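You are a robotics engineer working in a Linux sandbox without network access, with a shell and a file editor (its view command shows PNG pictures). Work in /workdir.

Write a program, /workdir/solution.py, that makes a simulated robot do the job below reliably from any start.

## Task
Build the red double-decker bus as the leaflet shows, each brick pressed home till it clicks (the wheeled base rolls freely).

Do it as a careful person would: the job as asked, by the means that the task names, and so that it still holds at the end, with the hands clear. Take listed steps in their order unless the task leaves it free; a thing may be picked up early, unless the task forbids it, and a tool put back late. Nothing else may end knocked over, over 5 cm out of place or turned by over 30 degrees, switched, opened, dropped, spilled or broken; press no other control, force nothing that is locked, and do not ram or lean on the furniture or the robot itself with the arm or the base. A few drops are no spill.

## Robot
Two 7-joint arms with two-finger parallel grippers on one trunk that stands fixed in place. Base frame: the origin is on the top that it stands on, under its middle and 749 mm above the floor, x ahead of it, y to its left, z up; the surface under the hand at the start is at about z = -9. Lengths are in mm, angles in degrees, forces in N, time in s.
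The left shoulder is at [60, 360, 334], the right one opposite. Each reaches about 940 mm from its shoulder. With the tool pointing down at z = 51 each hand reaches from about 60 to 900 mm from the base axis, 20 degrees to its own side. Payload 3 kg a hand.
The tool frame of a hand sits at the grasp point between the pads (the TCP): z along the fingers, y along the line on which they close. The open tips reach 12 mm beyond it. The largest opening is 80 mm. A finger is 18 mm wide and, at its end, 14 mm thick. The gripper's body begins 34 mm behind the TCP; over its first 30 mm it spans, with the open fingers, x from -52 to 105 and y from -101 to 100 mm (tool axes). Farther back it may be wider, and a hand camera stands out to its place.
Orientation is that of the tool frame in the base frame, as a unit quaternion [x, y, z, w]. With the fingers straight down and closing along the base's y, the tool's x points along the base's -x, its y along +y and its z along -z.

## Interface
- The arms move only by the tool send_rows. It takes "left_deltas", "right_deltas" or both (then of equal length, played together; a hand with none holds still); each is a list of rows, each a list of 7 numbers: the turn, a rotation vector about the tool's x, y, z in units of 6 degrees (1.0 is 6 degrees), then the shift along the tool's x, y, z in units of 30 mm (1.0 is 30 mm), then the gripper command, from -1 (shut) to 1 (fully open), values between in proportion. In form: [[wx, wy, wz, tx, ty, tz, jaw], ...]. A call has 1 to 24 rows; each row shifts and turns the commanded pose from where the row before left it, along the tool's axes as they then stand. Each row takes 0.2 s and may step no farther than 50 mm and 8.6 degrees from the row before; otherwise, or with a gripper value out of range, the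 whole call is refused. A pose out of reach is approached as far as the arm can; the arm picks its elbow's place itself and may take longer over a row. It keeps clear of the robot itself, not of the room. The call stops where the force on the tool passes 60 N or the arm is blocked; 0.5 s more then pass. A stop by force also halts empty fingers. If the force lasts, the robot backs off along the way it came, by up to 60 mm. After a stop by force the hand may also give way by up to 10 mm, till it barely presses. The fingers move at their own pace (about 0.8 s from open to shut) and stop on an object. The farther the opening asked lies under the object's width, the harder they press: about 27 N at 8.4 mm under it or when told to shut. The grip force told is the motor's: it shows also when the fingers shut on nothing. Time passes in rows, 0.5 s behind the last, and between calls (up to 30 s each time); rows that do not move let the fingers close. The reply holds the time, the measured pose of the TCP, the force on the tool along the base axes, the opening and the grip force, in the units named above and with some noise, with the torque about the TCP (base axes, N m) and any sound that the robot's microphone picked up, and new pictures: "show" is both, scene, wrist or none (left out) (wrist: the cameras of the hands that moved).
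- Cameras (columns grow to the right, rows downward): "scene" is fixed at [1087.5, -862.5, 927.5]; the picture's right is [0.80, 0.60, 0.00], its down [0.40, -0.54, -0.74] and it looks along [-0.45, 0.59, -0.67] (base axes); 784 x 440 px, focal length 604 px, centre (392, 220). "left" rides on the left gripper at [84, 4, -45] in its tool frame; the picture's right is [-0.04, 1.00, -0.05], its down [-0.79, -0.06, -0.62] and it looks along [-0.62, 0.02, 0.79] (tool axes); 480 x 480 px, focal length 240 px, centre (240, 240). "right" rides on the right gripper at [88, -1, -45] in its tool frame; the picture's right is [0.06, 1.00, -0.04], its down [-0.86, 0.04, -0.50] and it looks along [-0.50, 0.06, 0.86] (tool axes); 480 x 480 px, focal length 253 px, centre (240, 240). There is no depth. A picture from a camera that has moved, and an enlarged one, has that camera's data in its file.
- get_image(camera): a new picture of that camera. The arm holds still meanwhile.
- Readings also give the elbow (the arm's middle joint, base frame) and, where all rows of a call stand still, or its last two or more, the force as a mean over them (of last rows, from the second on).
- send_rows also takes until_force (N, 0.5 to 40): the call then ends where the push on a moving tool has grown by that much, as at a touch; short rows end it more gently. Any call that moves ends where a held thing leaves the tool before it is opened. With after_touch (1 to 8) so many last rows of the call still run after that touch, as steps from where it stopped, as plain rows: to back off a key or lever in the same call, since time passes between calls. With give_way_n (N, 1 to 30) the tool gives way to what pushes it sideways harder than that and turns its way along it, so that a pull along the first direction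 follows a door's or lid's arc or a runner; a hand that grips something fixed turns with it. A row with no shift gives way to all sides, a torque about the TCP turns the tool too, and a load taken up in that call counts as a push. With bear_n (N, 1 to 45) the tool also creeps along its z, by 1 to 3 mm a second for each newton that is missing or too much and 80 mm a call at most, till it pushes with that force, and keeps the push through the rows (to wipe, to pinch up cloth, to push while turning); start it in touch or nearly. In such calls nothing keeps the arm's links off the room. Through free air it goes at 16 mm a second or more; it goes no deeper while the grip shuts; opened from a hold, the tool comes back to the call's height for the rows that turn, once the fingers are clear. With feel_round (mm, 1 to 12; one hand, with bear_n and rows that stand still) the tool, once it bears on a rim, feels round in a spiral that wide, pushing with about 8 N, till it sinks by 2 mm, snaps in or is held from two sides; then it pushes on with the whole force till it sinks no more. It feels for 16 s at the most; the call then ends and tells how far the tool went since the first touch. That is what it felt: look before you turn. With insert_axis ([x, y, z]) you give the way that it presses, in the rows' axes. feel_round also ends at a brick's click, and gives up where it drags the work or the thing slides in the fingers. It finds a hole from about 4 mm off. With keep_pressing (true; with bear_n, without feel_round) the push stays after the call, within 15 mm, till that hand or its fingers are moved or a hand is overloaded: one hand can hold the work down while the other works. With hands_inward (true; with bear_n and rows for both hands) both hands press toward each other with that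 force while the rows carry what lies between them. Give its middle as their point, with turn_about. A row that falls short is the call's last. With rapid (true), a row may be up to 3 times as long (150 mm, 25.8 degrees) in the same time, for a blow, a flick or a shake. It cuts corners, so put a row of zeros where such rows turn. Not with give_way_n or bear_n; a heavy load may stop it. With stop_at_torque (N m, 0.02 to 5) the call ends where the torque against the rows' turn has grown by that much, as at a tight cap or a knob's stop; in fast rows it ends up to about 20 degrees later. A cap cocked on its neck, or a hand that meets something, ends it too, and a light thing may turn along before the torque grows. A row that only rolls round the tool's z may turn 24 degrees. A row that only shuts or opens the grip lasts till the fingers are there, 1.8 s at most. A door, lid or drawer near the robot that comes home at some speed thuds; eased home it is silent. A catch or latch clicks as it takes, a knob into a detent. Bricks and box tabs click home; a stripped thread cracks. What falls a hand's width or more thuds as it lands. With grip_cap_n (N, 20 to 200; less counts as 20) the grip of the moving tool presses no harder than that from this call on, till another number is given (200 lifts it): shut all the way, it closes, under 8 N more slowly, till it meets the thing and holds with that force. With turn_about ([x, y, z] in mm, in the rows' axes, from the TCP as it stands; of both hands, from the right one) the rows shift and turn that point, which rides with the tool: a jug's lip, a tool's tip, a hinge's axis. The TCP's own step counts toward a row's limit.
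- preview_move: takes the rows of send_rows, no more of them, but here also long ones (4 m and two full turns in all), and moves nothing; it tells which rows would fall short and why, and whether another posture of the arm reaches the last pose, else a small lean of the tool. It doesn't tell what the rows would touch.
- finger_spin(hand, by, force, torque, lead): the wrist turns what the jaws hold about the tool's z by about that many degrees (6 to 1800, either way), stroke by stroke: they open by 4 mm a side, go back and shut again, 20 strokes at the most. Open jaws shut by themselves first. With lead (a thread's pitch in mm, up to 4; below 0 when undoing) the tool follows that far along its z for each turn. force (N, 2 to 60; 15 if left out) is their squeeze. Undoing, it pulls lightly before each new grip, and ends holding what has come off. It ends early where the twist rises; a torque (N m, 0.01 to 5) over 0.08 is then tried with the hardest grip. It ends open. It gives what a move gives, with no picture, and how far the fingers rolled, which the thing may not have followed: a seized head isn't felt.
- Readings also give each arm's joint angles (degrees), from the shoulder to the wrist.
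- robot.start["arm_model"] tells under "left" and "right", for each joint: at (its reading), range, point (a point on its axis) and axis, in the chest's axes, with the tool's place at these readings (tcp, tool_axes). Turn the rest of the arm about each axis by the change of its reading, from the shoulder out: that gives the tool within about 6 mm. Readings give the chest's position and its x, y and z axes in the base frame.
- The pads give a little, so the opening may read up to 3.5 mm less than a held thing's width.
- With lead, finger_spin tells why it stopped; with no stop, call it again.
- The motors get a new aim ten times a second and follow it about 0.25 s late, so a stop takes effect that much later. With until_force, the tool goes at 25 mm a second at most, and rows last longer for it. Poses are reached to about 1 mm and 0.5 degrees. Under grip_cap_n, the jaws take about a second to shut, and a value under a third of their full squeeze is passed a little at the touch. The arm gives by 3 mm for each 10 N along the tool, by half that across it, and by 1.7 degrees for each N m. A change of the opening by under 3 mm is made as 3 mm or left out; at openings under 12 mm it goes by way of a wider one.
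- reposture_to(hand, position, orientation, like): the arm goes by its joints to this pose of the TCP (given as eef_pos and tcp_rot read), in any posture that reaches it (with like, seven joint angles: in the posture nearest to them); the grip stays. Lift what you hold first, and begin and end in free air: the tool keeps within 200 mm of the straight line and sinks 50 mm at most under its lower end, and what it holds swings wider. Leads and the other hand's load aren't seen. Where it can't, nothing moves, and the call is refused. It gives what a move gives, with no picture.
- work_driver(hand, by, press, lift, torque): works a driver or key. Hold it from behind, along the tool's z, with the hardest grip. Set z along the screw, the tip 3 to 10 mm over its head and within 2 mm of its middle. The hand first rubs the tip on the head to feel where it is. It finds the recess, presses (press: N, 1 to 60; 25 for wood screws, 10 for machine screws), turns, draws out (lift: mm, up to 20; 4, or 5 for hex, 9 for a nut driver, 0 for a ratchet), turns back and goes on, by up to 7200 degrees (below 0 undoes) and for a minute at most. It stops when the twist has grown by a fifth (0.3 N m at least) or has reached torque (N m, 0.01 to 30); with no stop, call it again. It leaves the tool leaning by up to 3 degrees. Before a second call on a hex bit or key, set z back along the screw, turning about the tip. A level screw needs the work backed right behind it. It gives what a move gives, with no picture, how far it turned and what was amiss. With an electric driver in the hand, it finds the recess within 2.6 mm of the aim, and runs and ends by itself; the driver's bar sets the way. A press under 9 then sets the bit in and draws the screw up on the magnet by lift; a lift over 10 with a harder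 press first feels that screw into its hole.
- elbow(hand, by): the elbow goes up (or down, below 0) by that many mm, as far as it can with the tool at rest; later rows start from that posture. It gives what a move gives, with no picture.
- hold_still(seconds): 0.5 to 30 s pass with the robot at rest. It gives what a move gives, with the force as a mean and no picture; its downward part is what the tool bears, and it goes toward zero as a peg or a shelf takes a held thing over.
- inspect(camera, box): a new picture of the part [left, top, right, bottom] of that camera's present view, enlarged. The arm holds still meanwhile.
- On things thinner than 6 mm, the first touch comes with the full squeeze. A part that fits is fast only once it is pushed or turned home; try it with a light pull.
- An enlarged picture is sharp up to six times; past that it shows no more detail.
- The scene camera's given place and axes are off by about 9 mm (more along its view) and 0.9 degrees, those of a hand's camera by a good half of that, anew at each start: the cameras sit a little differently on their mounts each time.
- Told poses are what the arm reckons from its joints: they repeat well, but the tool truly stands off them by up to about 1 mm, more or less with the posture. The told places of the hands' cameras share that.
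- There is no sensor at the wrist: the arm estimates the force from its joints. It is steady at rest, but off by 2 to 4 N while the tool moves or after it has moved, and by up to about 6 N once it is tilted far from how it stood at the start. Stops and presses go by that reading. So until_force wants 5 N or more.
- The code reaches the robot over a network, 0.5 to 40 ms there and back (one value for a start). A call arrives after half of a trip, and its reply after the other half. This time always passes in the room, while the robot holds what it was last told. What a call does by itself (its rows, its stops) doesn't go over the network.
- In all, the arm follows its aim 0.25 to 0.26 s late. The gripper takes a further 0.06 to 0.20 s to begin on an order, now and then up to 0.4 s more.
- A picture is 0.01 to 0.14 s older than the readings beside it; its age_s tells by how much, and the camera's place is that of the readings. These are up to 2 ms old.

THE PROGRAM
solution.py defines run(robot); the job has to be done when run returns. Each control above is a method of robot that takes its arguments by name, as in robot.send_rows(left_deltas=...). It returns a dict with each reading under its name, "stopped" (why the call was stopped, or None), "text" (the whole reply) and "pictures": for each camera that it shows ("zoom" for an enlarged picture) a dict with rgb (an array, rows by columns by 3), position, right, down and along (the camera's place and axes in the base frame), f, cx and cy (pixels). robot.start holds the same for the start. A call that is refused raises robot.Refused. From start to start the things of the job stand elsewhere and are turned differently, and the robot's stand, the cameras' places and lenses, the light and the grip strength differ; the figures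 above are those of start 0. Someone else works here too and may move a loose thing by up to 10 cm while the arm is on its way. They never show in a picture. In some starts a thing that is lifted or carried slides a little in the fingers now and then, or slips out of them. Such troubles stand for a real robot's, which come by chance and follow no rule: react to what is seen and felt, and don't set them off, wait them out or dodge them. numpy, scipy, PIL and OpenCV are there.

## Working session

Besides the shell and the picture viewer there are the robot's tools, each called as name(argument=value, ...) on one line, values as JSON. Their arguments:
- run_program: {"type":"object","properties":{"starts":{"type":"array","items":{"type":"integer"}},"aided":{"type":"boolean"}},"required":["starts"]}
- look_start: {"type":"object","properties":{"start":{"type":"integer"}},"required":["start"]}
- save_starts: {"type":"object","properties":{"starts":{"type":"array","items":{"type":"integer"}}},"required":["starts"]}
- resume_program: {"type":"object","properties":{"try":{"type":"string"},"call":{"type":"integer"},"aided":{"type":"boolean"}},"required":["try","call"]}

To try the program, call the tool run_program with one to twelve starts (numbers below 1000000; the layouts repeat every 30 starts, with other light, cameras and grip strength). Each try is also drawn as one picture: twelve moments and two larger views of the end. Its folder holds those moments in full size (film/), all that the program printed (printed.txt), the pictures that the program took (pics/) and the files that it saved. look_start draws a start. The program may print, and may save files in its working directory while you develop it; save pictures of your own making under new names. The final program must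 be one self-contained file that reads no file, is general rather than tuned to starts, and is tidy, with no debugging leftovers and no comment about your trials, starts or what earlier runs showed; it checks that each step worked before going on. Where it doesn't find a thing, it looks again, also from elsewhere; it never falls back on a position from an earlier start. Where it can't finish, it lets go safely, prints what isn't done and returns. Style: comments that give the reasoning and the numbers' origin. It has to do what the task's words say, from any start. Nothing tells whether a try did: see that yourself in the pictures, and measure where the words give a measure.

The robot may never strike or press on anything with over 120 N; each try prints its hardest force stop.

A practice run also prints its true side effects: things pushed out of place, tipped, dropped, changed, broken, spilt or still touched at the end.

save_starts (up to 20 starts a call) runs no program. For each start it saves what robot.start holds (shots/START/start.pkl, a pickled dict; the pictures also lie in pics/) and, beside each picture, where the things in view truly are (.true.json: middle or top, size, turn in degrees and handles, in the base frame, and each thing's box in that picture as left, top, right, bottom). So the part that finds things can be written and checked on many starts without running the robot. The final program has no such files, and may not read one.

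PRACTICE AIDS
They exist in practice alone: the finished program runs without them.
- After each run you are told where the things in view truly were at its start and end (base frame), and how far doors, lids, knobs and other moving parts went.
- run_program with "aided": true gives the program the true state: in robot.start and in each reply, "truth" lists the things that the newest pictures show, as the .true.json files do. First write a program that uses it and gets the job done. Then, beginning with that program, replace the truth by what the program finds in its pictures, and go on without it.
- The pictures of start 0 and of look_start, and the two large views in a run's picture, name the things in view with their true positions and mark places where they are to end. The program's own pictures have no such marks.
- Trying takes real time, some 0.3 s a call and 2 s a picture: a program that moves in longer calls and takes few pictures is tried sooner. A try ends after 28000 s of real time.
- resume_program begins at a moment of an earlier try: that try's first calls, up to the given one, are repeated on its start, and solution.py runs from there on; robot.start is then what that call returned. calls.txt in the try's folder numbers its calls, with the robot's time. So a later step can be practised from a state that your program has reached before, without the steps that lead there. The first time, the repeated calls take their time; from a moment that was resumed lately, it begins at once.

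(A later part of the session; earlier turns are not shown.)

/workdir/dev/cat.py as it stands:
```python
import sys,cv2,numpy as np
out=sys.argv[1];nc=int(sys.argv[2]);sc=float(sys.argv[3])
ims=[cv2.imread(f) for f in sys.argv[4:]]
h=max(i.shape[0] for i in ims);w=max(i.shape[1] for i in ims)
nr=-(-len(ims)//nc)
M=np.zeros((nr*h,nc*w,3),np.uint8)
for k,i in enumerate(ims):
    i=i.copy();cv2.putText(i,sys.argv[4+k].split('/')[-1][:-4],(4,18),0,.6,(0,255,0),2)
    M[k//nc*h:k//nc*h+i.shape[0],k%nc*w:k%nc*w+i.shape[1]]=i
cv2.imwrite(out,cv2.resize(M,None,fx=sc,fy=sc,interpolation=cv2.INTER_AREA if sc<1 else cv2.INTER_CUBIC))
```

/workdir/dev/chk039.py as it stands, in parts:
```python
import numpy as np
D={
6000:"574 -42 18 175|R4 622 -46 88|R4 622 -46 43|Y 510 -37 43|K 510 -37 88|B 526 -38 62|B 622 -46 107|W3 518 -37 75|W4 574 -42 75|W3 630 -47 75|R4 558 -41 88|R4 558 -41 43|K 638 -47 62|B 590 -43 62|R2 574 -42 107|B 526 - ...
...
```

run_program(starts=[9020,9024,9025,9026,9027,9028,9001,9004,9012,9015,9018,9023])

```text
start 9020: the program ran to its end; ended at 831 s after 548 calls; force stops 0; side effects: none; picture: runs/042_start9020/film.png
truly, at the start (base frame, mm): black wheeled base middle [535.0, 79.0, 25.0], turned -9.0 degrees; red two-by-four brick middle [477.0, -171.0, 19.0], turned -109.0 degrees; red two-by-four brick middle [370.0, -111.0, 19.0], turned 171.0 degrees; yellow two-by-two brick middle [483.0, 223.0, 19.0], turned 15.0 degrees; black two-by-two brick middle [594.0, -256.0, 19.0], turned 43.0 degrees; light blue two-by-four brick middle [734.0, 304.0, 19.0], turned -122.0 degrees; light blue two-by-four brick middle [319.0, -296.0, 19.0], turned -135.0 degrees; white two-by-three building plate middle [583.0, -318.0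, 12.0], turned -18.0 degrees; white two-by-four building plate middle [521.0, -283.0, 12.0], turned 21.0 degrees; white two-by-three building plate middle [611.0, -156.0, 12.0], turned 94.0 degrees; red two-by-four brick middle [538.0, 320.0, 19.0], turned 163.0 degrees; red two-by-four brick middle [715.0, 227.0, 19.0], turned -150.0 degrees; black two-by-two brick middle [377.0, -248.0, 19.0], turned -131.0 degrees; light blue two-by-four brick middle [458.0, -264.0, 19.0], turned 83.0 degrees; red two-by-two brick middle [402.0, 185.0, 19.0], turned -142.0 degrees; light blue two-by-four brick middle [553.0, -29.0, 19.0], turned -120.0 degrees
truly, at the end (base frame, mm): black wheeled base middle [492.0, 35.0, 25.0], turned 3.0 degrees; red two-by-four brick middle [540.0, 38.0, 96.0], turned 3.0 degrees; red two-by-four brick middle [540.0, 38.0, 51.0], turned 3.0 degrees; yellow two-by-two brick middle [428.0, 32.0, 51.0], turned -87.0 degrees; black two-by-two brick middle [428.0, 32.0, 96.0], turned -177.0 degrees; light blue two-by-four brick middle [444.0, 33.0, 70.0], turned -177.0 degrees; light blue two-by-four brick middle [444.0, 33.0, 115.0], turned -177.0 degrees; white two-by-three building plate middle [436.0, 33.0, 83.0], turned -177.0 degrees; white two-by-four building plate middle [492.0, 35.0, 83.0], turned 3.0 degrees; white two-by-three building plate middle [548.0, 38.0, 83.0], turned 3.0 degrees; red two-by-four brick middle [476.0, 35.0, 96.0], turned 3.0 degrees; red two-by-four brick middle [476.0, 35.0, 51.0], turned 3.0 degrees; black two-by-two brick middle [556.0, 39.0, 70.0], turned -177.0 degrees; light blue two-by-four brick middle [540.0, 38.0, 115.0], turned 3.0 degrees; red two-by-two brick middle [492.0, 35.0, 115.0], turned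 3.0 degrees; light blue two-by-four brick middle [508.0, 36.0, 70.0], turned -177.0 degrees
The bus is built.

start 9024: the program ran to its end; ended at 992 s after 644 calls; force stops 0; side effects: none; picture: runs/042_start9024/film.png
truly, at the start (base frame, mm): black wheeled base middle [426.0, 170.0, 23.0], turned -105.0 degrees; red two-by-four brick middle [637.0, -319.0, 13.0], turned -92.0 degrees; red two-by-four brick middle [483.0, -358.0, 16.0], turned 172.0 degrees; yellow two-by-two brick middle [515.0, -133.0, 16.0], turned 70.0 degrees; black two-by-two brick middle [451.0, -181.0, 16.0], turned 68.0 degrees; light blue two-by-four brick middle [538.0, 339.0, 16.0], turned 103.0 degrees; light blue two-by-four brick middle [347.0, -322.0, 16.0], turned 172.0 degrees; white two-by-three building plate middle [355.0, -136.0, 10.0], turned -2.0 degrees; white two-by-four building plate middle [551.0, -356.0, 10.0], turned -93.0 degrees; white two-by-three building plate middle [636.0, -226.0, 10.0], turned -38.0 degrees; red two-by-four brick middle [604.0, -131.0, 16.0], turned -120.0 degrees; red two-by-four brick middle [665.0, 117.0, 16.0], turned -145.0 degrees; black two-by-two brick middle [405.0, 21.0, 16.0], turned 175.0 degrees; light blue two-by-four brick middle [306.0, -255.0, 16.0], turned 60.0 degrees; red two-by-two brick middle [469.0, -38.0, 16.0], turned -156.0 degrees; light blue two-by-four brick middle [723.0, 261.0, 16.0], turned 81.0 degrees
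truly, at the end (base frame, mm): black wheeled base middle [442.0, 148.0, 23.0], turned -101.0 degrees; red two-by-four brick middle [433.0, 101.0, 93.0], turned 79.0 degrees; red two-by-four brick middle [445.0, 164.0, 93.0], turned -101.0 degrees; yellow two-by-two brick middle [455.0, 211.0, 48.0], turned 79.0 degrees; black two-by-two brick middle [455.0, 211.0, 93.0], turned 79.0 degrees; light blue two-by-four brick middle [439.0, 133.0, 67.0], turned 79.0 degrees; light blue two-by-four brick middle [452.0, 195.0, 112.0], turned 79.0 degrees; white two-by-three building plate middle [431.0, 93.0, 80.0], turned 79.0 degrees; white two-by-four building plate middle [442.0, 148.0, 80.0], turned -101.0 degrees; white two-by-three building plate middle [453.0, 203.0, 80.0], turned -101.0 degrees; red two-by-four brick middle [433.0, 101.0, 48.0], turned -101.0 degrees; red two-by-four brick middle [445.0, 164.0, 48.0], turned -101.0 degrees; black two-by-two brick middle [430.0, 86.0, 67.0], turned 169.0 degrees; light blue two-by-four brick middle [433.0, 101.0, 112.0], turned 79.0 degrees; red two-by-two brick middle [442.0, 148.0, 112.0], turned 169.0 degrees; light blue two-by-four brick middle [452.0, 195.0, 67.0], turned -101.0 degrees
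Setback: the black 2x2 brick isn't where it was
The bus is built.

start 9025: the program ran to its end; ended at 903 s after 597 calls; force stops 0; side effects: none; picture: runs/042_start9025/film.png
truly, at the start (base frame, mm): black wheeled base middle [478.0, 28.0, 25.0], turned 104.0 degrees; red two-by-four brick middle [394.0, 69.0, 18.0], turned 116.0 degrees; red two-by-four brick middle [458.0, -351.0, 18.0], turned 52.0 degrees; yellow two-by-two brick middle [619.0, -24.0, 18.0], turned -50.0 degrees; black two-by-two brick middle [720.0, -126.0, 18.0], turned 113.0 degrees; light blue two-by-four brick middle [551.0, 110.0, 18.0], turned 10.0 degrees; light blue two-by-four brick middle [562.0, 257.0, 18.0], turned 159.0 degrees; white two-by-three building plate middle [629.0, -353.0, 12.0], turned 29.0 degrees; white two-by-four building plate middle [470.0, -234.0, 12.0], turned -99.0 degrees; white two-by-three building plate middle [757.0, -252.0, 12.0], turned -22.0 degrees; red two-by-four brick middle [654.0, -134.0, 18.0], turned -64.0 degrees; red two-by-four brick middle [525.0, -172.0, 18.0], turned -17.0 degrees; black two-by-two brick middle [426.0, -25.0, 18.0], turned -135.0 degrees; light blue two-by-four brick middle [558.0, -262.0, 18.0], turned 76.0 degrees; red two-by-two brick middle [502.0, -380.0, 18.0], turned -106.0 degrees; light blue two-by-four brick middle [463.0, 188.0, 18.0], turned -35.0 degrees
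truly, at the end (base frame, mm): black wheeled base middle [452.0, 29.0, 25.0], turned 98.0 degrees; red two-by-four brick middle [458.0, -19.0, 95.0], turned 98.0 degrees; red two-by-four brick middle [450.0, 45.0, 95.0], turned 98.0 degrees; yellow two-by-two brick middle [443.0, 92.0, 50.0], turned 8.0 degrees; black two-by-two brick middle [443.0, 92.0, 95.0], turned -172.0 degrees; light blue two-by-four brick middle [445.0, 76.0, 69.0], turned 98.0 degrees; light blue two-by-four brick middle [458.0, -19.0, 114.0], turned 98.0 degrees; white two-by-three building plate middle [444.0, 84.0, 82.0], turned 98.0 degrees; white two-by-four building plate middle [452.0, 29.0, 82.0], turned -82.0 degrees; white two-by-three building plate middle [460.0, -27.0, 82.0], turned 98.0 degrees; red two-by-four brick middle [450.0, 45.0, 50.0], turned -82.0 degrees; red two-by-four brick middle [459.0, -19.0, 50.0], turned 98.0 degrees; black two-by-two brick middle [461.0, -35.0, 69.0], turned -82.0 degrees; light blue two-by-four brick middle [445.0, 76.0, 114.0], turned 98.0 degrees; red two-by-two brick middle [452.0, 29.0, 114.0], turned -82.0 degrees; light blue two-by-four brick middle [454.0, 13.0, 69.0], turned -82.0 degrees
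The bus is built.

start 9026: the program ran to its end; ended at 839 s after 538 calls; force stops 0; side effects: none; picture: runs/042_start9026/film.png
truly, at the start (base frame, mm): black wheeled base middle [414.0, 270.0, 26.0], turned -90.0 degrees; red two-by-four brick middle [666.0, -186.0, 20.0], turned -110.0 degrees; red two-by-four brick middle [523.0, -314.0, 20.0], turned -45.0 degrees; yellow two-by-two brick middle [431.0, -310.0, 20.0], turned 125.0 degrees; black two-by-two brick middle [471.0, -117.0, 20.0], turned 107.0 degrees; light blue two-by-four brick middle [729.0, 246.0, 20.0], turned -136.0 degrees; light blue two-by-four brick middle [417.0, -199.0, 20.0], turned 85.0 degrees; white two-by-three building plate middle [654.0, -94.0, 14.0], turned -31.0 degrees; white two-by-four building plate middle [591.0, -331.0, 14.0], turned -30.0 degrees; white two-by-three building plate middle [342.0, -213.0, 14.0], turned -104.0 degrees; red two-by-four brick middle [511.0, -46.0, 20.0], turned -69.0 degrees; red two-by-four brick middle [675.0, 25.0, 20.0], turned -51.0 degrees; black two-by-two brick middle [602.0, -16.0, 20.0], turned 166.0 degrees; light blue two-by-four brick middle [545.0, -175.0, 20.0], turned -165.0 degrees; red two-by-two brick middle [414.0, 2.0, 20.0], turned -131.0 degrees; light blue two-by-four brick middle [594.0, 117.0, 20.0], turned 45.0 degrees
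truly, at the end (base frame, mm): black wheeled base middle [485.0, 150.0, 26.0], turned 174.0 degrees; red two-by-four brick middle [438.0, 155.0, 97.0], turned -6.0 degrees; red two-by-four brick middle [501.0, 148.0, 97.0], turned 174.0 degrees; yellow two-by-two brick middle [549.0, 143.0, 52.0], turned 84.0 degrees; black two-by-two brick middle [549.0, 143.0, 97.0], turned -6.0 degrees; light blue two-by-four brick middle [470.0, 152.0, 71.0], turned 174.0 degrees; light blue two-by-four brick middle [533.0, 145.0, 116.0], turned -6.0 degrees; white two-by-three building plate middle [430.0, 156.0, 84.0], turned -6.0 degrees; white two-by-four building plate middle [485.0, 150.0, 84.0], turned 174.0 degrees; white two-by-three building plate middle [541.0, 144.0, 84.0], turned 174.0 degrees; red two-by-four brick middle [501.0, 148.0, 52.0], turned 174.0 degrees; red two-by-four brick middle [438.0, 155.0, 52.0], turned 174.0 degrees; black two-by-two brick middle [422.0, 156.0, 71.0], turned -96.0 degrees; light blue two-by-four brick middle [438.0, 155.0, 116.0], turned -6.0 degrees; red two-by-two brick middle [485.0, 150.0, 116.0], turned -6.0 degrees; light blue two-by-four brick middle [533.0, 145.0, 71.0], turned 174.0 degrees
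Setback: the blue 2x4 brick isn't where it was
The bus is built.

start 9027: the program ran to its end; ended at 868 s after 591 calls; force stops 1, the hardest at 60 N; side effects: none; picture: runs/042_start9027/film.png
truly, at the start (base frame, mm): black wheeled base middle [378.0, 186.0, 27.0], turned 94.0 degrees; red two-by-four brick middle [624.0, -145.0, 21.0], turned -106.0 degrees; red two-by-four brick middle [569.0, 341.0, 21.0], turned 104.0 degrees; yellow two-by-two brick middle [574.0, 264.0, 21.0], turned -92.0 degrees; black two-by-two brick middle [557.0, -119.0, 21.0], turned 82.0 degrees; light blue two-by-four brick middle [507.0, 252.0, 21.0], turned 31.0 degrees; light blue two-by-four brick middle [421.0, -290.0, 21.0], turned -123.0 degrees; white two-by-three building plate middle [687.0, -219.0, 14.0], turned 149.0 degrees; white two-by-four building plate middle [615.0, -76.0, 14.0], turned 38.0 degrees; white two-by-three building plate middle [695.0, -136.0, 14.0], turned -34.0 degrees; red two-by-four brick middle [478.0, -90.0, 21.0], turned 113.0 degrees; red two-by-four brick middle [522.0, -171.0, 21.0], turned 125.0 degrees; black two-by-two brick middle [565.0, 22.0, 21.0], turned 37.0 degrees; light blue two-by-four brick middle [484.0, 170.0, 21.0], turned 165.0 degrees; red two-by-two brick middle [437.0, -170.0, 21.0], turned 109.0 degrees; light blue two-by-four brick middle [553.0, -291.0, 21.0], turned 141.0 degrees
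truly, at the end (base frame, mm): black wheeled base middle [421.0, 108.0, 27.0], turned 94.0 degrees; red two-by-four brick middle [424.0, 60.0, 97.0], turned -86.0 degrees; red two-by-four brick middle [424.0, 60.0, 53.0], turned 94.0 degrees; yellow two-by-two brick middle [417.0, 172.0, 53.0], turned -176.0 degrees; black two-by-two brick middle [416.0, 172.0, 97.0], turned 94.0 degrees; light blue two-by-four brick middle [422.0, 92.0, 72.0], turned 94.0 degrees; light blue two-by-four brick middle [424.0, 60.0, 117.0], turned -86.0 degrees; white two-by-three building plate middle [417.0, 164.0, 85.0], turned -86.0 degrees; white two-by-four building plate middle [421.0, 108.0, 85.0], turned 94.0 degrees; white two-by-three building plate middle [424.0, 52.0, 85.0], turned -86.0 degrees; red two-by-four brick middle [420.0, 124.0, 53.0], turned 94.0 degrees; red two-by-four brick middle [419.0, 124.0, 97.0], turned 94.0 degrees; black two-by-two brick middle [425.0, 44.0, 72.0], turned 4.0 degrees; light blue two-by-four brick middle [418.0, 156.0, 72.0], turned 94.0 degrees; red two-by-two brick middle [420.0, 108.0, 117.0], turned 94.0 degrees; light blue two-by-four brick middle [417.0, 156.0, 117.0], turned 94.0 degrees
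The bus is built.

start 9028: the program ran to its end; ended at 888 s after 613 calls; force stops 0; side effects: none; picture: runs/042_start9028/film.png
truly, at the start (base frame, mm): black wheeled base middle [488.0, -55.0, 23.0], turned 112.0 degrees; red two-by-four brick middle [506.0, 74.0, 17.0], turned 70.0 degrees; red two-by-four brick middle [625.0, -183.0, 17.0], turned -94.0 degrees; yellow two-by-two brick middle [409.0, -359.0, 17.0], turned -25.0 degrees; black two-by-two brick middle [680.0, -193.0, 17.0], turned 145.0 degrees; light blue two-by-four brick middle [638.0, 249.0, 17.0], turned -70.0 degrees; light blue two-by-four brick middle [482.0, -367.0, 17.0], turned -96.0 degrees; white two-by-three building plate middle [672.0, -373.0, 10.0], turned -139.0 degrees; white two-by-four building plate middle [610.0, -388.0, 10.0], turned 135.0 degrees; white two-by-three building plate middle [492.0, -206.0, 10.0], turned 73.0 degrees; red two-by-four brick middle [651.0, -280.0, 17.0], turned -43.0 degrees; red two-by-four brick middle [648.0, -1.0, 17.0], turned -120.0 degrees; black two-by-two brick middle [643.0, -73.0, 17.0], turned 46.0 degrees; light blue two-by-four brick middle [451.0, -302.0, 17.0], turned -8.0 degrees; red two-by-two brick middle [428.0, -234.0, 17.0], turned -155.0 degrees; light blue two-by-four brick middle [456.0, 170.0, 17.0], turned -110.0 degrees
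truly, at the end (base frame, mm): black wheeled base middle [488.0, -60.0, 23.0], turned 168.0 degrees; red two-by-four brick middle [472.0, -57.0, 49.0], turned -12.0 degrees; red two-by-four brick middle [535.0, -70.0, 49.0], turned 168.0 degrees; yellow two-by-two brick middle [426.0, -46.0, 49.0], turned 78.0 degrees; black two-by-two brick middle [426.0, -46.0, 93.0], turned -102.0 degrees; light blue two-by-four brick middle [441.0, -50.0, 113.0], turned 168.0 degrees; light blue two-by-four brick middle [535.0, -70.0, 113.0], turned 168.0 degrees; white two-by-three building plate middle [433.0, -48.0, 81.0], turned -12.0 degrees; white two-by-four building plate middle [488.0, -60.0, 81.0], turned -12.0 degrees; white two-by-three building plate middle [543.0, -72.0, 81.0], turned -12.0 degrees; red two-by-four brick middle [535.0, -70.0, 93.0], turned 168.0 degrees; red two-by-four brick middle [472.0, -57.0, 93.0], turned 168.0 degrees; black two-by-two brick middle [551.0, -73.0, 68.0], turned -12.0 degrees; light blue two-by-four brick middle [441.0, -50.0, 68.0], turned 168.0 degrees; red two-by-two brick middle [488.0, -60.0, 113.0], turned -12.0 degrees; light blue two-by-four brick middle [504.0, -63.0, 68.0], turned -12.0 degrees
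Setback: the red 2x4 brick isn't where it was
The bus is built.

start 9001: the program ran to its end; ended at 831 s after 537 calls; force stops 0; side effects: none; picture: runs/042_start9001/film.png
truly, at the start (base frame, mm): black wheeled base middle [437.0, 139.0, 26.0], turned -83.0 degrees; red two-by-four brick middle [485.0, 319.0, 20.0], turned 59.0 degrees; red two-by-four brick middle [348.0, -224.0, 20.0], turned 11.0 degrees; yellow two-by-two brick middle [339.0, -288.0, 20.0], turned -59.0 degrees; black two-by-two brick middle [594.0, 66.0, 20.0], turned -140.0 degrees; light blue two-by-four brick middle [729.0, 334.0, 17.0], turned 36.0 degrees; light blue two-by-four brick middle [416.0, -326.0, 20.0], turned -39.0 degrees; white two-by-three building plate middle [573.0, -352.0, 13.0], turned 70.0 degrees; white two-by-four building plate middle [662.0, -156.0, 13.0], turned 136.0 degrees; white two-by-three building plate middle [479.0, -331.0, 13.0], turned -4.0 degrees; red two-by-four brick middle [634.0, -332.0, 20.0], turned -144.0 degrees; red two-by-four brick middle [691.0, 102.0, 20.0], turned -23.0 degrees; black two-by-two brick middle [499.0, -108.0, 20.0], turned 38.0 degrees; light blue two-by-four brick middle [522.0, -41.0, 20.0], turned 142.0 degrees; red two-by-two brick middle [640.0, 5.0, 20.0], turned 59.0 degrees; light blue two-by-four brick middle [545.0, -218.0, 20.0], turned 114.0 degrees
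truly, at the end (base frame, mm): black wheeled base middle [433.0, 128.0, 26.0], turned -99.0 degrees; red two-by-four brick middle [426.0, 80.0, 52.0], turned 81.0 degrees; red two-by-four brick middle [426.0, 80.0, 97.0], turned 81.0 degrees; yellow two-by-two brick middle [443.0, 191.0, 52.0], turned -9.0 degrees; black two-by-two brick middle [423.0, 65.0, 71.0], turned 171.0 degrees; light blue two-by-four brick middle [440.0, 175.0, 71.0], turned -99.0 degrees; light blue two-by-four brick middle [440.0, 175.0, 116.0], turned 81.0 degrees; white two-by-three building plate middle [441.0, 183.0, 84.0], turned 81.0 degrees; white two-by-four building plate middle [433.0, 128.0, 84.0], turned 81.0 degrees; white two-by-three building plate middle [425.0, 73.0, 84.0], turned 81.0 degrees; red two-by-four brick middle [435.0, 144.0, 97.0], turned -99.0 degrees; red two-by-four brick middle [436.0, 144.0, 52.0], turned -99.0 degrees; black two-by-two brick middle [443.0, 191.0, 97.0], turned 81.0 degrees; light blue two-by-four brick middle [431.0, 112.0, 71.0], turned 81.0 degrees; red two-by-two brick middle [433.0, 128.0, 116.0], turned 81.0 degrees; light blue two-by-four brick middle [426.0, 80.0, 116.0], turned 81.0 degrees
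Setback: the black 2x2 brick slipped out of the fingers
The bus is built.

start 9004: the program ran to its end; ended at 905 s after 583 calls; force stops 0; side effects: none; picture: runs/042_start9004/film.png
truly, at the start (base frame, mm): black wheeled base middle [641.0, -18.0, 27.0], turned -178.0 degrees; red two-by-four brick middle [474.0, -312.0, 20.0], turned -43.0 degrees; red two-by-four brick middle [487.0, -115.0, 20.0], turned 79.0 degrees; yellow two-by-two brick middle [426.0, -19.0, 20.0], turned 26.0 degrees; black two-by-two brick middle [396.0, -223.0, 20.0], turned 117.0 degrees; light blue two-by-four brick middle [739.0, 356.0, 20.0], turned 44.0 degrees; light blue two-by-four brick middle [409.0, -125.0, 20.0], turned 27.0 degrees; white two-by-three building plate middle [667.0, -310.0, 14.0], turned -82.0 degrees; white two-by-four building plate middle [673.0, -192.0, 14.0], turned 63.0 degrees; white two-by-three building plate middle [500.0, -268.0, 14.0], turned 128.0 degrees; red two-by-four brick middle [708.0, 207.0, 20.0], turned 82.0 degrees; red two-by-four brick middle [540.0, 184.0, 20.0], turned 90.0 degrees; black two-by-two brick middle [453.0, -216.0, 20.0], turned -156.0 degrees; light blue two-by-four brick middle [645.0, -100.0, 20.0], turned -173.0 degrees; red two-by-two brick middle [516.0, 282.0, 20.0], turned -79.0 degrees; light blue two-by-four brick middle [488.0, -2.0, 20.0], turned 45.0 degrees
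truly, at the end (base frame, mm): black wheeled base middle [628.0, -21.0, 27.0], turned -110.0 degrees; red two-by-four brick middle [633.0, -6.0, 97.0], turned -110.0 degrees; red two-by-four brick middle [612.0, -66.0, 52.0], turned 70.0 degrees; yellow two-by-two brick middle [649.0, 39.0, 52.0], turned 71.0 degrees; black two-by-two brick middle [607.0, -81.0, 72.0], turned 160.0 degrees; light blue two-by-four brick middle [644.0, 24.0, 116.0], turned 70.0 degrees; light blue two-by-four brick middle [644.0, 24.0, 72.0], turned 70.0 degrees; white two-by-three building plate middle [609.0, -74.0, 84.0], turned -110.0 degrees; white two-by-four building plate middle [628.0, -21.0, 84.0], turned 70.0 degrees; white two-by-three building plate middle [647.0, 32.0, 84.0], turned -110.0 degrees; red two-by-four brick middle [612.0, -66.0, 97.0], turned 70.0 degrees; red two-by-four brick middle [633.0, -6.0, 52.0], turned 70.0 degrees; black two-by-two brick middle [649.0, 39.0, 97.0], turned -110.0 degrees; light blue two-by-four brick middle [612.0, -66.0, 116.0], turned -110.0 degrees; red two-by-two brick middle [628.0, -21.0, 116.0], turned -110.0 degrees; light blue two-by-four brick middle [623.0, -36.0, 72.0], turned 70.0 degrees
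The bus is built.

start 9012: the program ran to its end; ended at 786 s after 518 calls; force stops 0; side effects: none; picture: runs/042_start9012/film.png
truly, at the start (base frame, mm): black wheeled base middle [430.0, 163.0, 23.0], turned 101.0 degrees; red two-by-four brick middle [643.0, -51.0, 17.0], turned 19.0 degrees; red two-by-four brick middle [607.0, 417.0, 17.0], turned 17.0 degrees; yellow two-by-two brick middle [525.0, 86.0, 17.0], turned -88.0 degrees; black two-by-two brick middle [392.0, -161.0, 17.0], turned -149.0 degrees; light blue two-by-four brick middle [490.0, 230.0, 17.0], turned 65.0 degrees; light blue two-by-four brick middle [392.0, -107.0, 17.0], turned 159.0 degrees; white two-by-three building plate middle [664.0, -234.0, 10.0], turned -98.0 degrees; white two-by-four building plate middle [498.0, -5.0, 10.0], turned 132.0 degrees; white two-by-three building plate middle [527.0, -123.0, 10.0], turned 130.0 degrees; red two-by-four brick middle [397.0, 379.0, 17.0], turned -41.0 degrees; red two-by-four brick middle [547.0, 357.0, 17.0], turned -109.0 degrees; black two-by-two brick middle [625.0, 141.0, 17.0], turned -4.0 degrees; light blue two-by-four brick middle [417.0, -235.0, 17.0], turned -89.0 degrees; red two-by-two brick middle [414.0, -36.0, 17.0], turned -15.0 degrees; light blue two-by-four brick middle [590.0, -226.0, 17.0], turned -47.0 degrees
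truly, at the end (base frame, mm): black wheeled base middle [431.0, 159.0, 23.0], turned 101.0 degrees; red two-by-four brick middle [440.0, 112.0, 94.0], turned 101.0 degrees; red two-by-four brick middle [428.0, 175.0, 94.0], turned -79.0 degrees; yellow two-by-two brick middle [420.0, 222.0, 49.0], turned -79.0 degrees; black two-by-two brick middle [420.0, 222.0, 94.0], turned 101.0 degrees; light blue two-by-four brick middle [423.0, 206.0, 68.0], turned 101.0 degrees; light blue two-by-four brick middle [434.0, 143.0, 68.0], turned 101.0 degrees; white two-by-three building plate middle [421.0, 214.0, 81.0], turned -79.0 degrees; white two-by-four building plate middle [431.0, 159.0, 81.0], turned 100.0 degrees; white two-by-three building plate middle [442.0, 104.0, 81.0], turned 101.0 degrees; red two-by-four brick middle [428.0, 175.0, 49.0], turned -79.0 degrees; red two-by-four brick middle [440.0, 112.0, 49.0], turned -79.0 degrees; black two-by-two brick middle [443.0, 96.0, 68.0], turned 11.0 degrees; light blue two-by-four brick middle [440.0, 112.0, 113.0], turned -79.0 degrees; red two-by-two brick middle [431.0, 159.0, 113.0], turned 11.0 degrees; light blue two-by-four brick middle [422.0, 206.0, 113.0], turned -80.0 degrees
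The bus is built.

start 9015: the program ran to its end; ended at 868 s after 567 calls; force stops 0; side effects: none; picture: runs/042_start9015/film.png
truly, at the start (base frame, mm): black wheeled base middle [421.0, 28.0, 20.0], turned -153.0 degrees; red two-by-four brick middle [718.0, -152.0, 14.0], turned -136.0 degrees; red two-by-four brick middle [466.0, -368.0, 14.0], turned 18.0 degrees; yellow two-by-two brick middle [564.0, -236.0, 14.0], turned 92.0 degrees; black two-by-two brick middle [521.0, -24.0, 14.0], turned 179.0 degrees; light blue two-by-four brick middle [629.0, 194.0, 14.0], turned -26.0 degrees; light blue two-by-four brick middle [560.0, -329.0, 14.0], turned -20.0 degrees; white two-by-three building plate middle [582.0, -171.0, 7.0], turned -172.0 degrees; white two-by-four building plate middle [645.0, -284.0, 7.0], turned -82.0 degrees; white two-by-three building plate middle [653.0, -73.0, 7.0], turned -50.0 degrees; red two-by-four brick middle [549.0, 327.0, 14.0], turned -78.0 degrees; red two-by-four brick middle [441.0, -287.0, 14.0], turned -83.0 degrees; black two-by-two brick middle [450.0, 278.0, 14.0], turned -12.0 degrees; light blue two-by-four brick middle [466.0, -119.0, 14.0], turned -155.0 degrees; red two-by-two brick middle [505.0, -153.0, 14.0], turned 102.0 degrees; light blue two-by-four brick middle [372.0, 203.0, 14.0], turned 16.0 degrees
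truly, at the end (base frame, mm): black wheeled base middle [417.0, 95.0, 20.0], turned -92.0 degrees; red two-by-four brick middle [417.0, 111.0, 46.0], turned -92.0 degrees; red two-by-four brick middle [417.0, 111.0, 91.0], turned 88.0 degrees; yellow two-by-two brick middle [419.0, 159.0, 46.0], turned 88.0 degrees; black two-by-two brick middle [414.0, 31.0, 65.0], turned -92.0 degrees; light blue two-by-four brick middle [415.0, 47.0, 110.0], turned -92.0 degrees; light blue two-by-four brick middle [419.0, 143.0, 110.0], turned 87.0 degrees; white two-by-three building plate middle [414.0, 39.0, 78.0], turned -92.0 degrees; white two-by-four building plate middle [417.0, 95.0, 78.0], turned -92.0 degrees; white two-by-three building plate middle [419.0, 151.0, 78.0], turned -93.0 degrees; red two-by-four brick middle [415.0, 47.0, 46.0], turned -92.0 degrees; red two-by-four brick middle [415.0, 47.0, 90.0], turned -92.0 degrees; black two-by-two brick middle [419.0, 159.0, 91.0], turned -3.0 degrees; light blue two-by-four brick middle [419.0, 143.0, 65.0], turned -93.0 degrees; red two-by-two brick middle [416.0, 95.0, 110.0], turned 88.0 degrees; light blue two-by-four brick middle [416.0, 79.0, 65.0], turned 88.0 degrees
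The bus is built.

start 9018: the program ran to its end; ended at 876 s after 589 calls; force stops 0; side effects: none; picture: runs/042_start9018/film.png
truly, at the start (base frame, mm): black wheeled base middle [577.0, 73.0, 24.0], turned 101.0 degrees; red two-by-four brick middle [474.0, 75.0, 17.0], turned -93.0 degrees; red two-by-four brick middle [494.0, -305.0, 17.0], turned -29.0 degrees; yellow two-by-two brick middle [378.0, -98.0, 17.0], turned 87.0 degrees; black two-by-two brick middle [636.0, 131.0, 17.0], turned 104.0 degrees; light blue two-by-four brick middle [425.0, -196.0, 17.0], turned -176.0 degrees; light blue two-by-four brick middle [505.0, -111.0, 17.0], turned 38.0 degrees; white two-by-three building plate middle [648.0, -154.0, 11.0], turned -51.0 degrees; white two-by-four building plate middle [694.0, -261.0, 11.0], turned -50.0 degrees; white two-by-three building plate middle [404.0, -271.0, 11.0], turned -152.0 degrees; red two-by-four brick middle [404.0, 121.0, 17.0], turned 52.0 degrees; red two-by-four brick middle [415.0, 216.0, 17.0], turned 163.0 degrees; black two-by-two brick middle [337.0, 199.0, 17.0], turned -94.0 degrees; light blue two-by-four brick middle [705.0, -63.0, 13.0], turned 97.0 degrees; red two-by-two brick middle [439.0, -100.0, 17.0], turned -130.0 degrees; light blue two-by-four brick middle [452.0, 327.0, 17.0], turned -61.0 degrees
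truly, at the end (base frame, mm): black wheeled base middle [489.0, 52.0, 24.0], turned 144.0 degrees; red two-by-four brick middle [476.0, 61.0, 49.0], turned 144.0 degrees; red two-by-four brick middle [476.0, 61.0, 94.0], turned 144.0 degrees; yellow two-by-two brick middle [437.0, 90.0, 49.0], turned 54.0 degrees; black two-by-two brick middle [540.0, 14.0, 69.0], turned 144.0 degrees; light blue two-by-four brick middle [450.0, 80.0, 114.0], turned -36.0 degrees; light blue two-by-four brick middle [502.0, 42.0, 69.0], turned -36.0 degrees; white two-by-three building plate middle [534.0, 18.0, 82.0], turned 144.0 degrees; white two-by-four building plate middle [489.0, 52.0, 82.0], turned -37.0 degrees; white two-by-three building plate middle [444.0, 85.0, 81.0], turned -36.0 degrees; red two-by-four brick middle [527.0, 23.0, 94.0], turned 144.0 degrees; red two-by-four brick middle [527.0, 23.0, 49.0], turned 144.0 degrees; black two-by-two brick middle [437.0, 90.0, 94.0], turned -126.0 degrees; light blue two-by-four brick middle [450.0, 80.0, 69.0], turned 144.0 degrees; red two-by-two brick middle [489.0, 52.0, 114.0], turned -36.0 degrees; light blue two-by-four brick middle [527.0, 23.0, 114.0], turned -36.0 degrees
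The bus is built.

start 9023: the program ran to its end; ended at 798 s after 517 calls; force stops 0; side effects: none; picture: runs/042_start9023/film.png
truly, at the start (base frame, mm): black wheeled base middle [475.0, 74.0, 22.0], turned -86.0 degrees; red two-by-four brick middle [696.0, 33.0, 15.0], turned -20.0 degrees; red two-by-four brick middle [647.0, -398.0, 11.0], turned 57.0 degrees; yellow two-by-two brick middle [335.0, -298.0, 15.0], turned -17.0 degrees; black two-by-two brick middle [413.0, -246.0, 15.0], turned -80.0 degrees; light blue two-by-four brick middle [551.0, -148.0, 15.0], turned 164.0 degrees; light blue two-by-four brick middle [671.0, -142.0, 15.0], turned -136.0 degrees; white two-by-three building plate middle [378.0, -125.0, 9.0], turned -130.0 degrees; white two-by-four building plate middle [570.0, -347.0, 9.0], turned 54.0 degrees; white two-by-three building plate middle [616.0, -260.0, 9.0], turned 75.0 degrees; red two-by-four brick middle [734.0, 225.0, 15.0], turned -105.0 degrees; red two-by-four brick middle [485.0, -328.0, 15.0], turned -146.0 degrees; black two-by-two brick middle [542.0, 1.0, 15.0], turned -43.0 degrees; light blue two-by-four brick middle [567.0, 302.0, 15.0], turned -15.0 degrees; red two-by-two brick middle [422.0, 171.0, 15.0], turned 165.0 degrees; light blue two-by-four brick middle [483.0, 251.0, 15.0], turned -50.0 degrees
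truly, at the end (base frame, mm): black wheeled base middle [476.0, 27.0, 22.0], turned -130.0 degrees; red two-by-four brick middle [445.0, -10.0, 47.0], turned -130.0 degrees; red two-by-four brick middle [486.0, 39.0, 47.0], turned 50.0 degrees; yellow two-by-two brick middle [517.0, 76.0, 47.0], turned 140.0 degrees; black two-by-two brick middle [517.0, 76.0, 92.0], turned -130.0 degrees; light blue two-by-four brick middle [507.0, 63.0, 67.0], turned -130.0 degrees; light blue two-by-four brick middle [507.0, 63.0, 111.0], turned -130.0 degrees; white two-by-three building plate middle [440.0, -16.0, 79.0], turned 50.0 degrees; white two-by-four building plate middle [476.0, 27.0, 79.0], turned 50.0 degrees; white two-by-three building plate middle [512.0, 69.0, 79.0], turned 50.0 degrees; red two-by-four brick middle [486.0, 39.0, 92.0], turned 50.0 degrees; red two-by-four brick middle [445.0, -10.0, 92.0], turned 50.0 degrees; black two-by-two brick middle [434.0, -22.0, 67.0], turned -40.0 degrees; light blue two-by-four brick middle [445.0, -10.0, 111.0], turned -130.0 degrees; red two-by-two brick middle [476.0, 27.0, 111.0], turned 140.0 degrees; light blue two-by-four brick middle [466.0, 15.0, 67.0], turned -130.0 degrees
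The bus is built.
```

```bash
cd /workdir/dev; python - <<'E'
s=open('chk039.py').read()
D='''D={
9020:"492 35 25 3|R4 540 38 96|R4 540 38 51|Y 428 32 51|K 428 32 96|B 444 33 70|B 444 33 115|W3 436 33 83|W4 492 35 83|W3 548 38 83|R4 476 35 96|R4 476 35 51|K 556 39 70|B 540 38 115|R2 492 35 115|B 508 36 70",
9024:"442 148 23 -101|R4 433 101 93|R4 445 164 93|Y 455 211 48|K 455 211 93|B 439 133 67|B 452 195 112|W3 431 93 80|W4 442 148 80|W3 453 203 80|R4 433 101 48|R4 445 164 48|K 430 86 67|B 433 101 112|R2 442 148 112|B 452 195 67",
9025:"452 29 25 98|R4 458 -19 95|R4 450 45 95|Y 443 92 50|K 443 92 95|B 445 76 69|B 458 -19 114|W3 444 84 82|W4 452 29 82|W3 460 -27 82|R4 450 45 50|R4 459 -19 50|K 461 -35 69|B 445 76 114|R2 452 29 114|B 454 13 69",
9026:"485 150 26 174|R4 438 155 97|R4 501 148 97|Y 549 143 52|K 549 143 97|B 470 152 71|B 533 145 116|W3 430 156 84|W4 485 150 84|W3 541 144 84|R4 501 148 52|R4 438 155 52|K 422 156 71|B 438 155 116|R2 485 150 116|B 533 145 71",
9027:"421 108 27 94|R4 424 60 97|R4 424 60 53|Y 417 172 53|K 416 172 97|B 422 92 72|B 424 60 117|W3 417 164 85|W4 421 108 85|W3 424 52 85|R4 420 124 53|R4 419 124 97|K 425 44 72|B 418 156 72|R2 420 108 117|B 417 156 117",
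9028:"488 -60 23 168|R4 472 -57 49|R4 535 -70 49|Y 426 -46 49|K 426 -46 93|B 441 -50 113|B 535 -70 113|W3 433 -48 81|W4 488 -60 81|W3 543 -72 81|R4 535 -70 93|R4 472 -57 93|K 551 -73 68|B 441 -50 68|R2 488 -60 113|B 504 -63 68",
9001:"433 128 26 -99|R4 426 80 52|R4 426 80 97|Y 443 191 52|K 423 65 71|B 440 175 71|B 440 175 116|W3 441 183 84|W4 433 128 84|W3 425 73 84|R4 435 144 97|R4 436 144 52|K 443 191 97|B 431 112 71|R2 433 128 116|B 426 80 116",
9004:"628 -21 27 -110|R4 633 -6 97|R4 612 -66 52|Y 649 39 52|K 607 -81 72|B 644 24 116|B 644 24 72|W3 609 -74 84|W4 628 -21 84|W3 647 32 84|R4 612 -66 97|R4 633 -6 52|K 649 39 97|B 612 -66 116|R2 628 -21 116|B 623 -36 72",
9012:"431 159 23 101|R4 440 112 94|R4 428 175 94|Y 420 222 49|K 420 222 94|B 423 206 68|B 434 143 68|W3 421 214 81|W4 431 159 81|W3 442 104 81|R4 428 175 49|R4 440 112 49|K 443 96 68|B 440 112 113|R2 431 159 113|B 422 206 113",
9015:"417 95 20 -92|R4 417 111 46|R4 417 111 91|Y 419 159 46|K 414 31 65|B 415 47 110|B 419 143 110|W3 414 39 78|W4 417 95 78|W3 419 151 78|R4 415 47 46|R4 415 47 90|K 419 159 91|B 419 143 65|R2 416 95 110|B 416 79 65",
9018:"489 52 24 144|R4 476 61 49|R4 476 61 94|Y 437 90 49|K 540 14 69|B 450 80 114|B 502 42 69|W3 534 18 82|W4 489 52 82|W3 444 85 81|R4 527 23 94|R4 527 23 49|K 437 90 94|B 450 80 69|R2 489 52 114|B 527 23 114",
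9023:"476 27 22 -130|R4 445 -10 47|R4 486 39 47|Y 517 76 47|K 517 76 92|B 507 63 67|B 507 63 111|W3 440 -16 79|W4 476 27 79|W3 512 69 79|R4 486 39 92|R4 445 -10 92|K 434 -22 67|B 445 -10 111|R2 476 27 111|B 466 15 67"}
'''
exec('import numpy as np\n'+D+s[s.index('W=['):])
E
python cat.py o.png 4 0.8 $(for d in ../runs/042_start*; do ls $d/pics/*.png | sort -V | tail -1; done); cmp ../solution.py ../runs/042_start9020/solution.py && echo same
```

```text
9020 1.0
9024 1.2
9025 1.0
9026 1.0
9027 1.1
9028 1.0
9001 1.0
9004 1.1
9012 1.4
9015 1.1
9018 1.3
9023 1.1
same
```

View /workdir/dev/o.png

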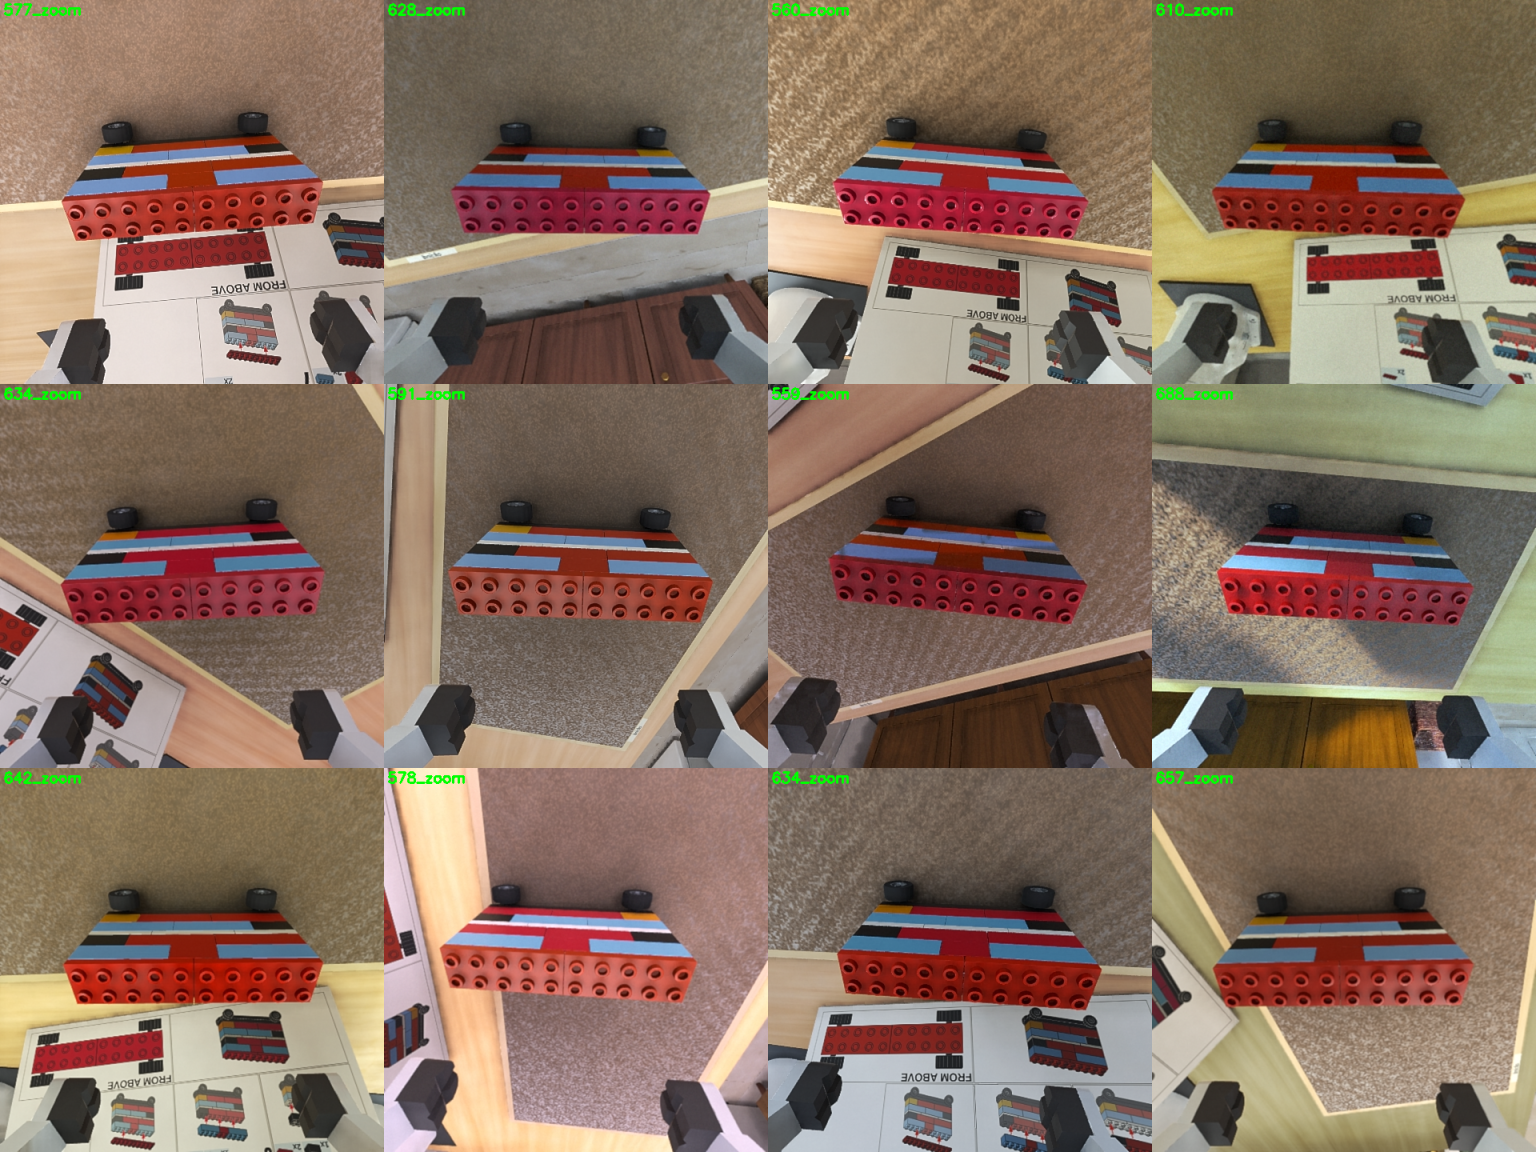

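View /workdir/runs/042_start9027/film.png

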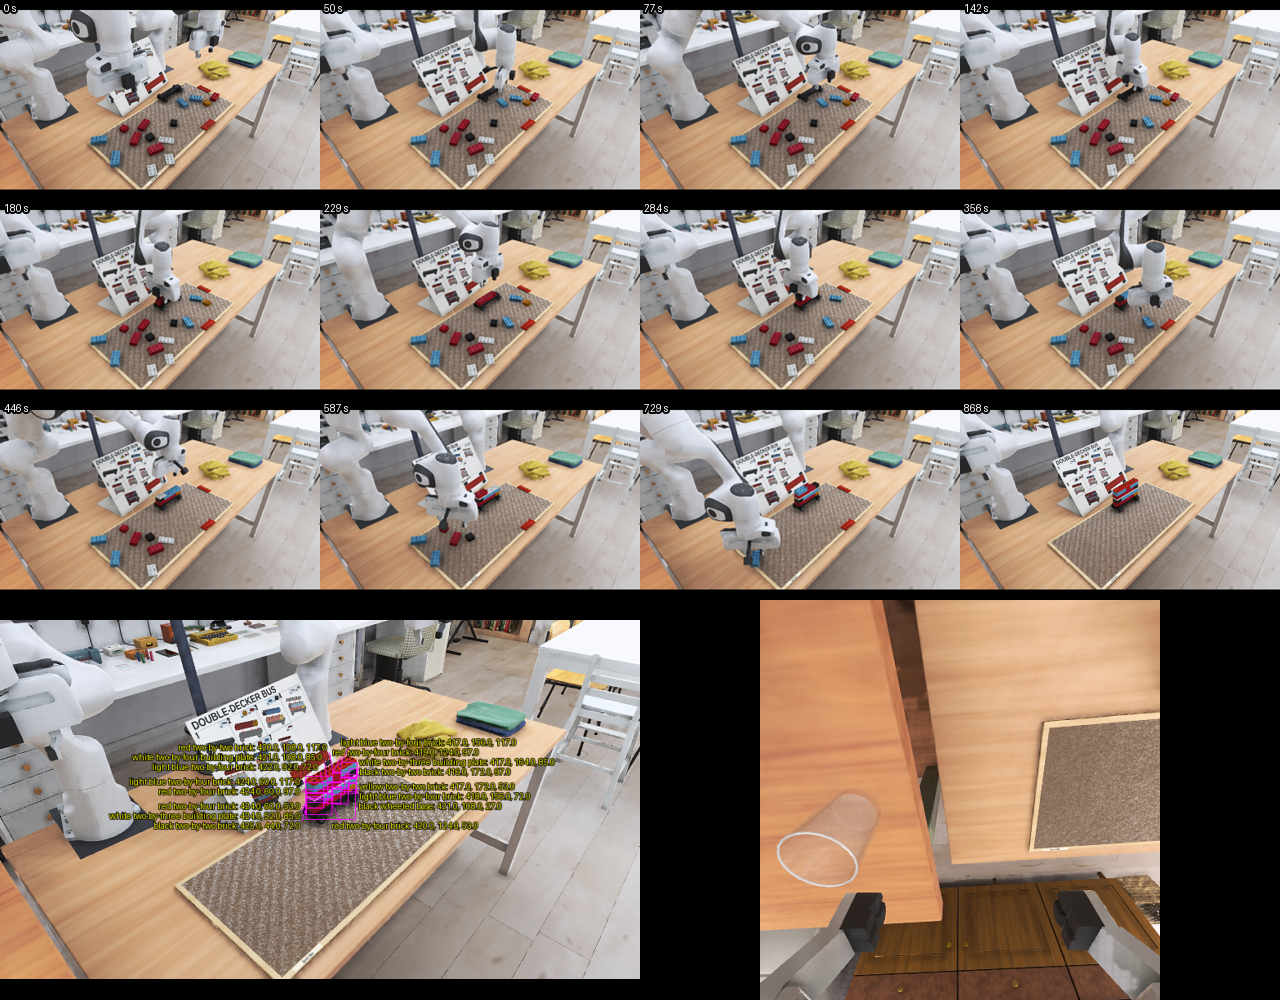

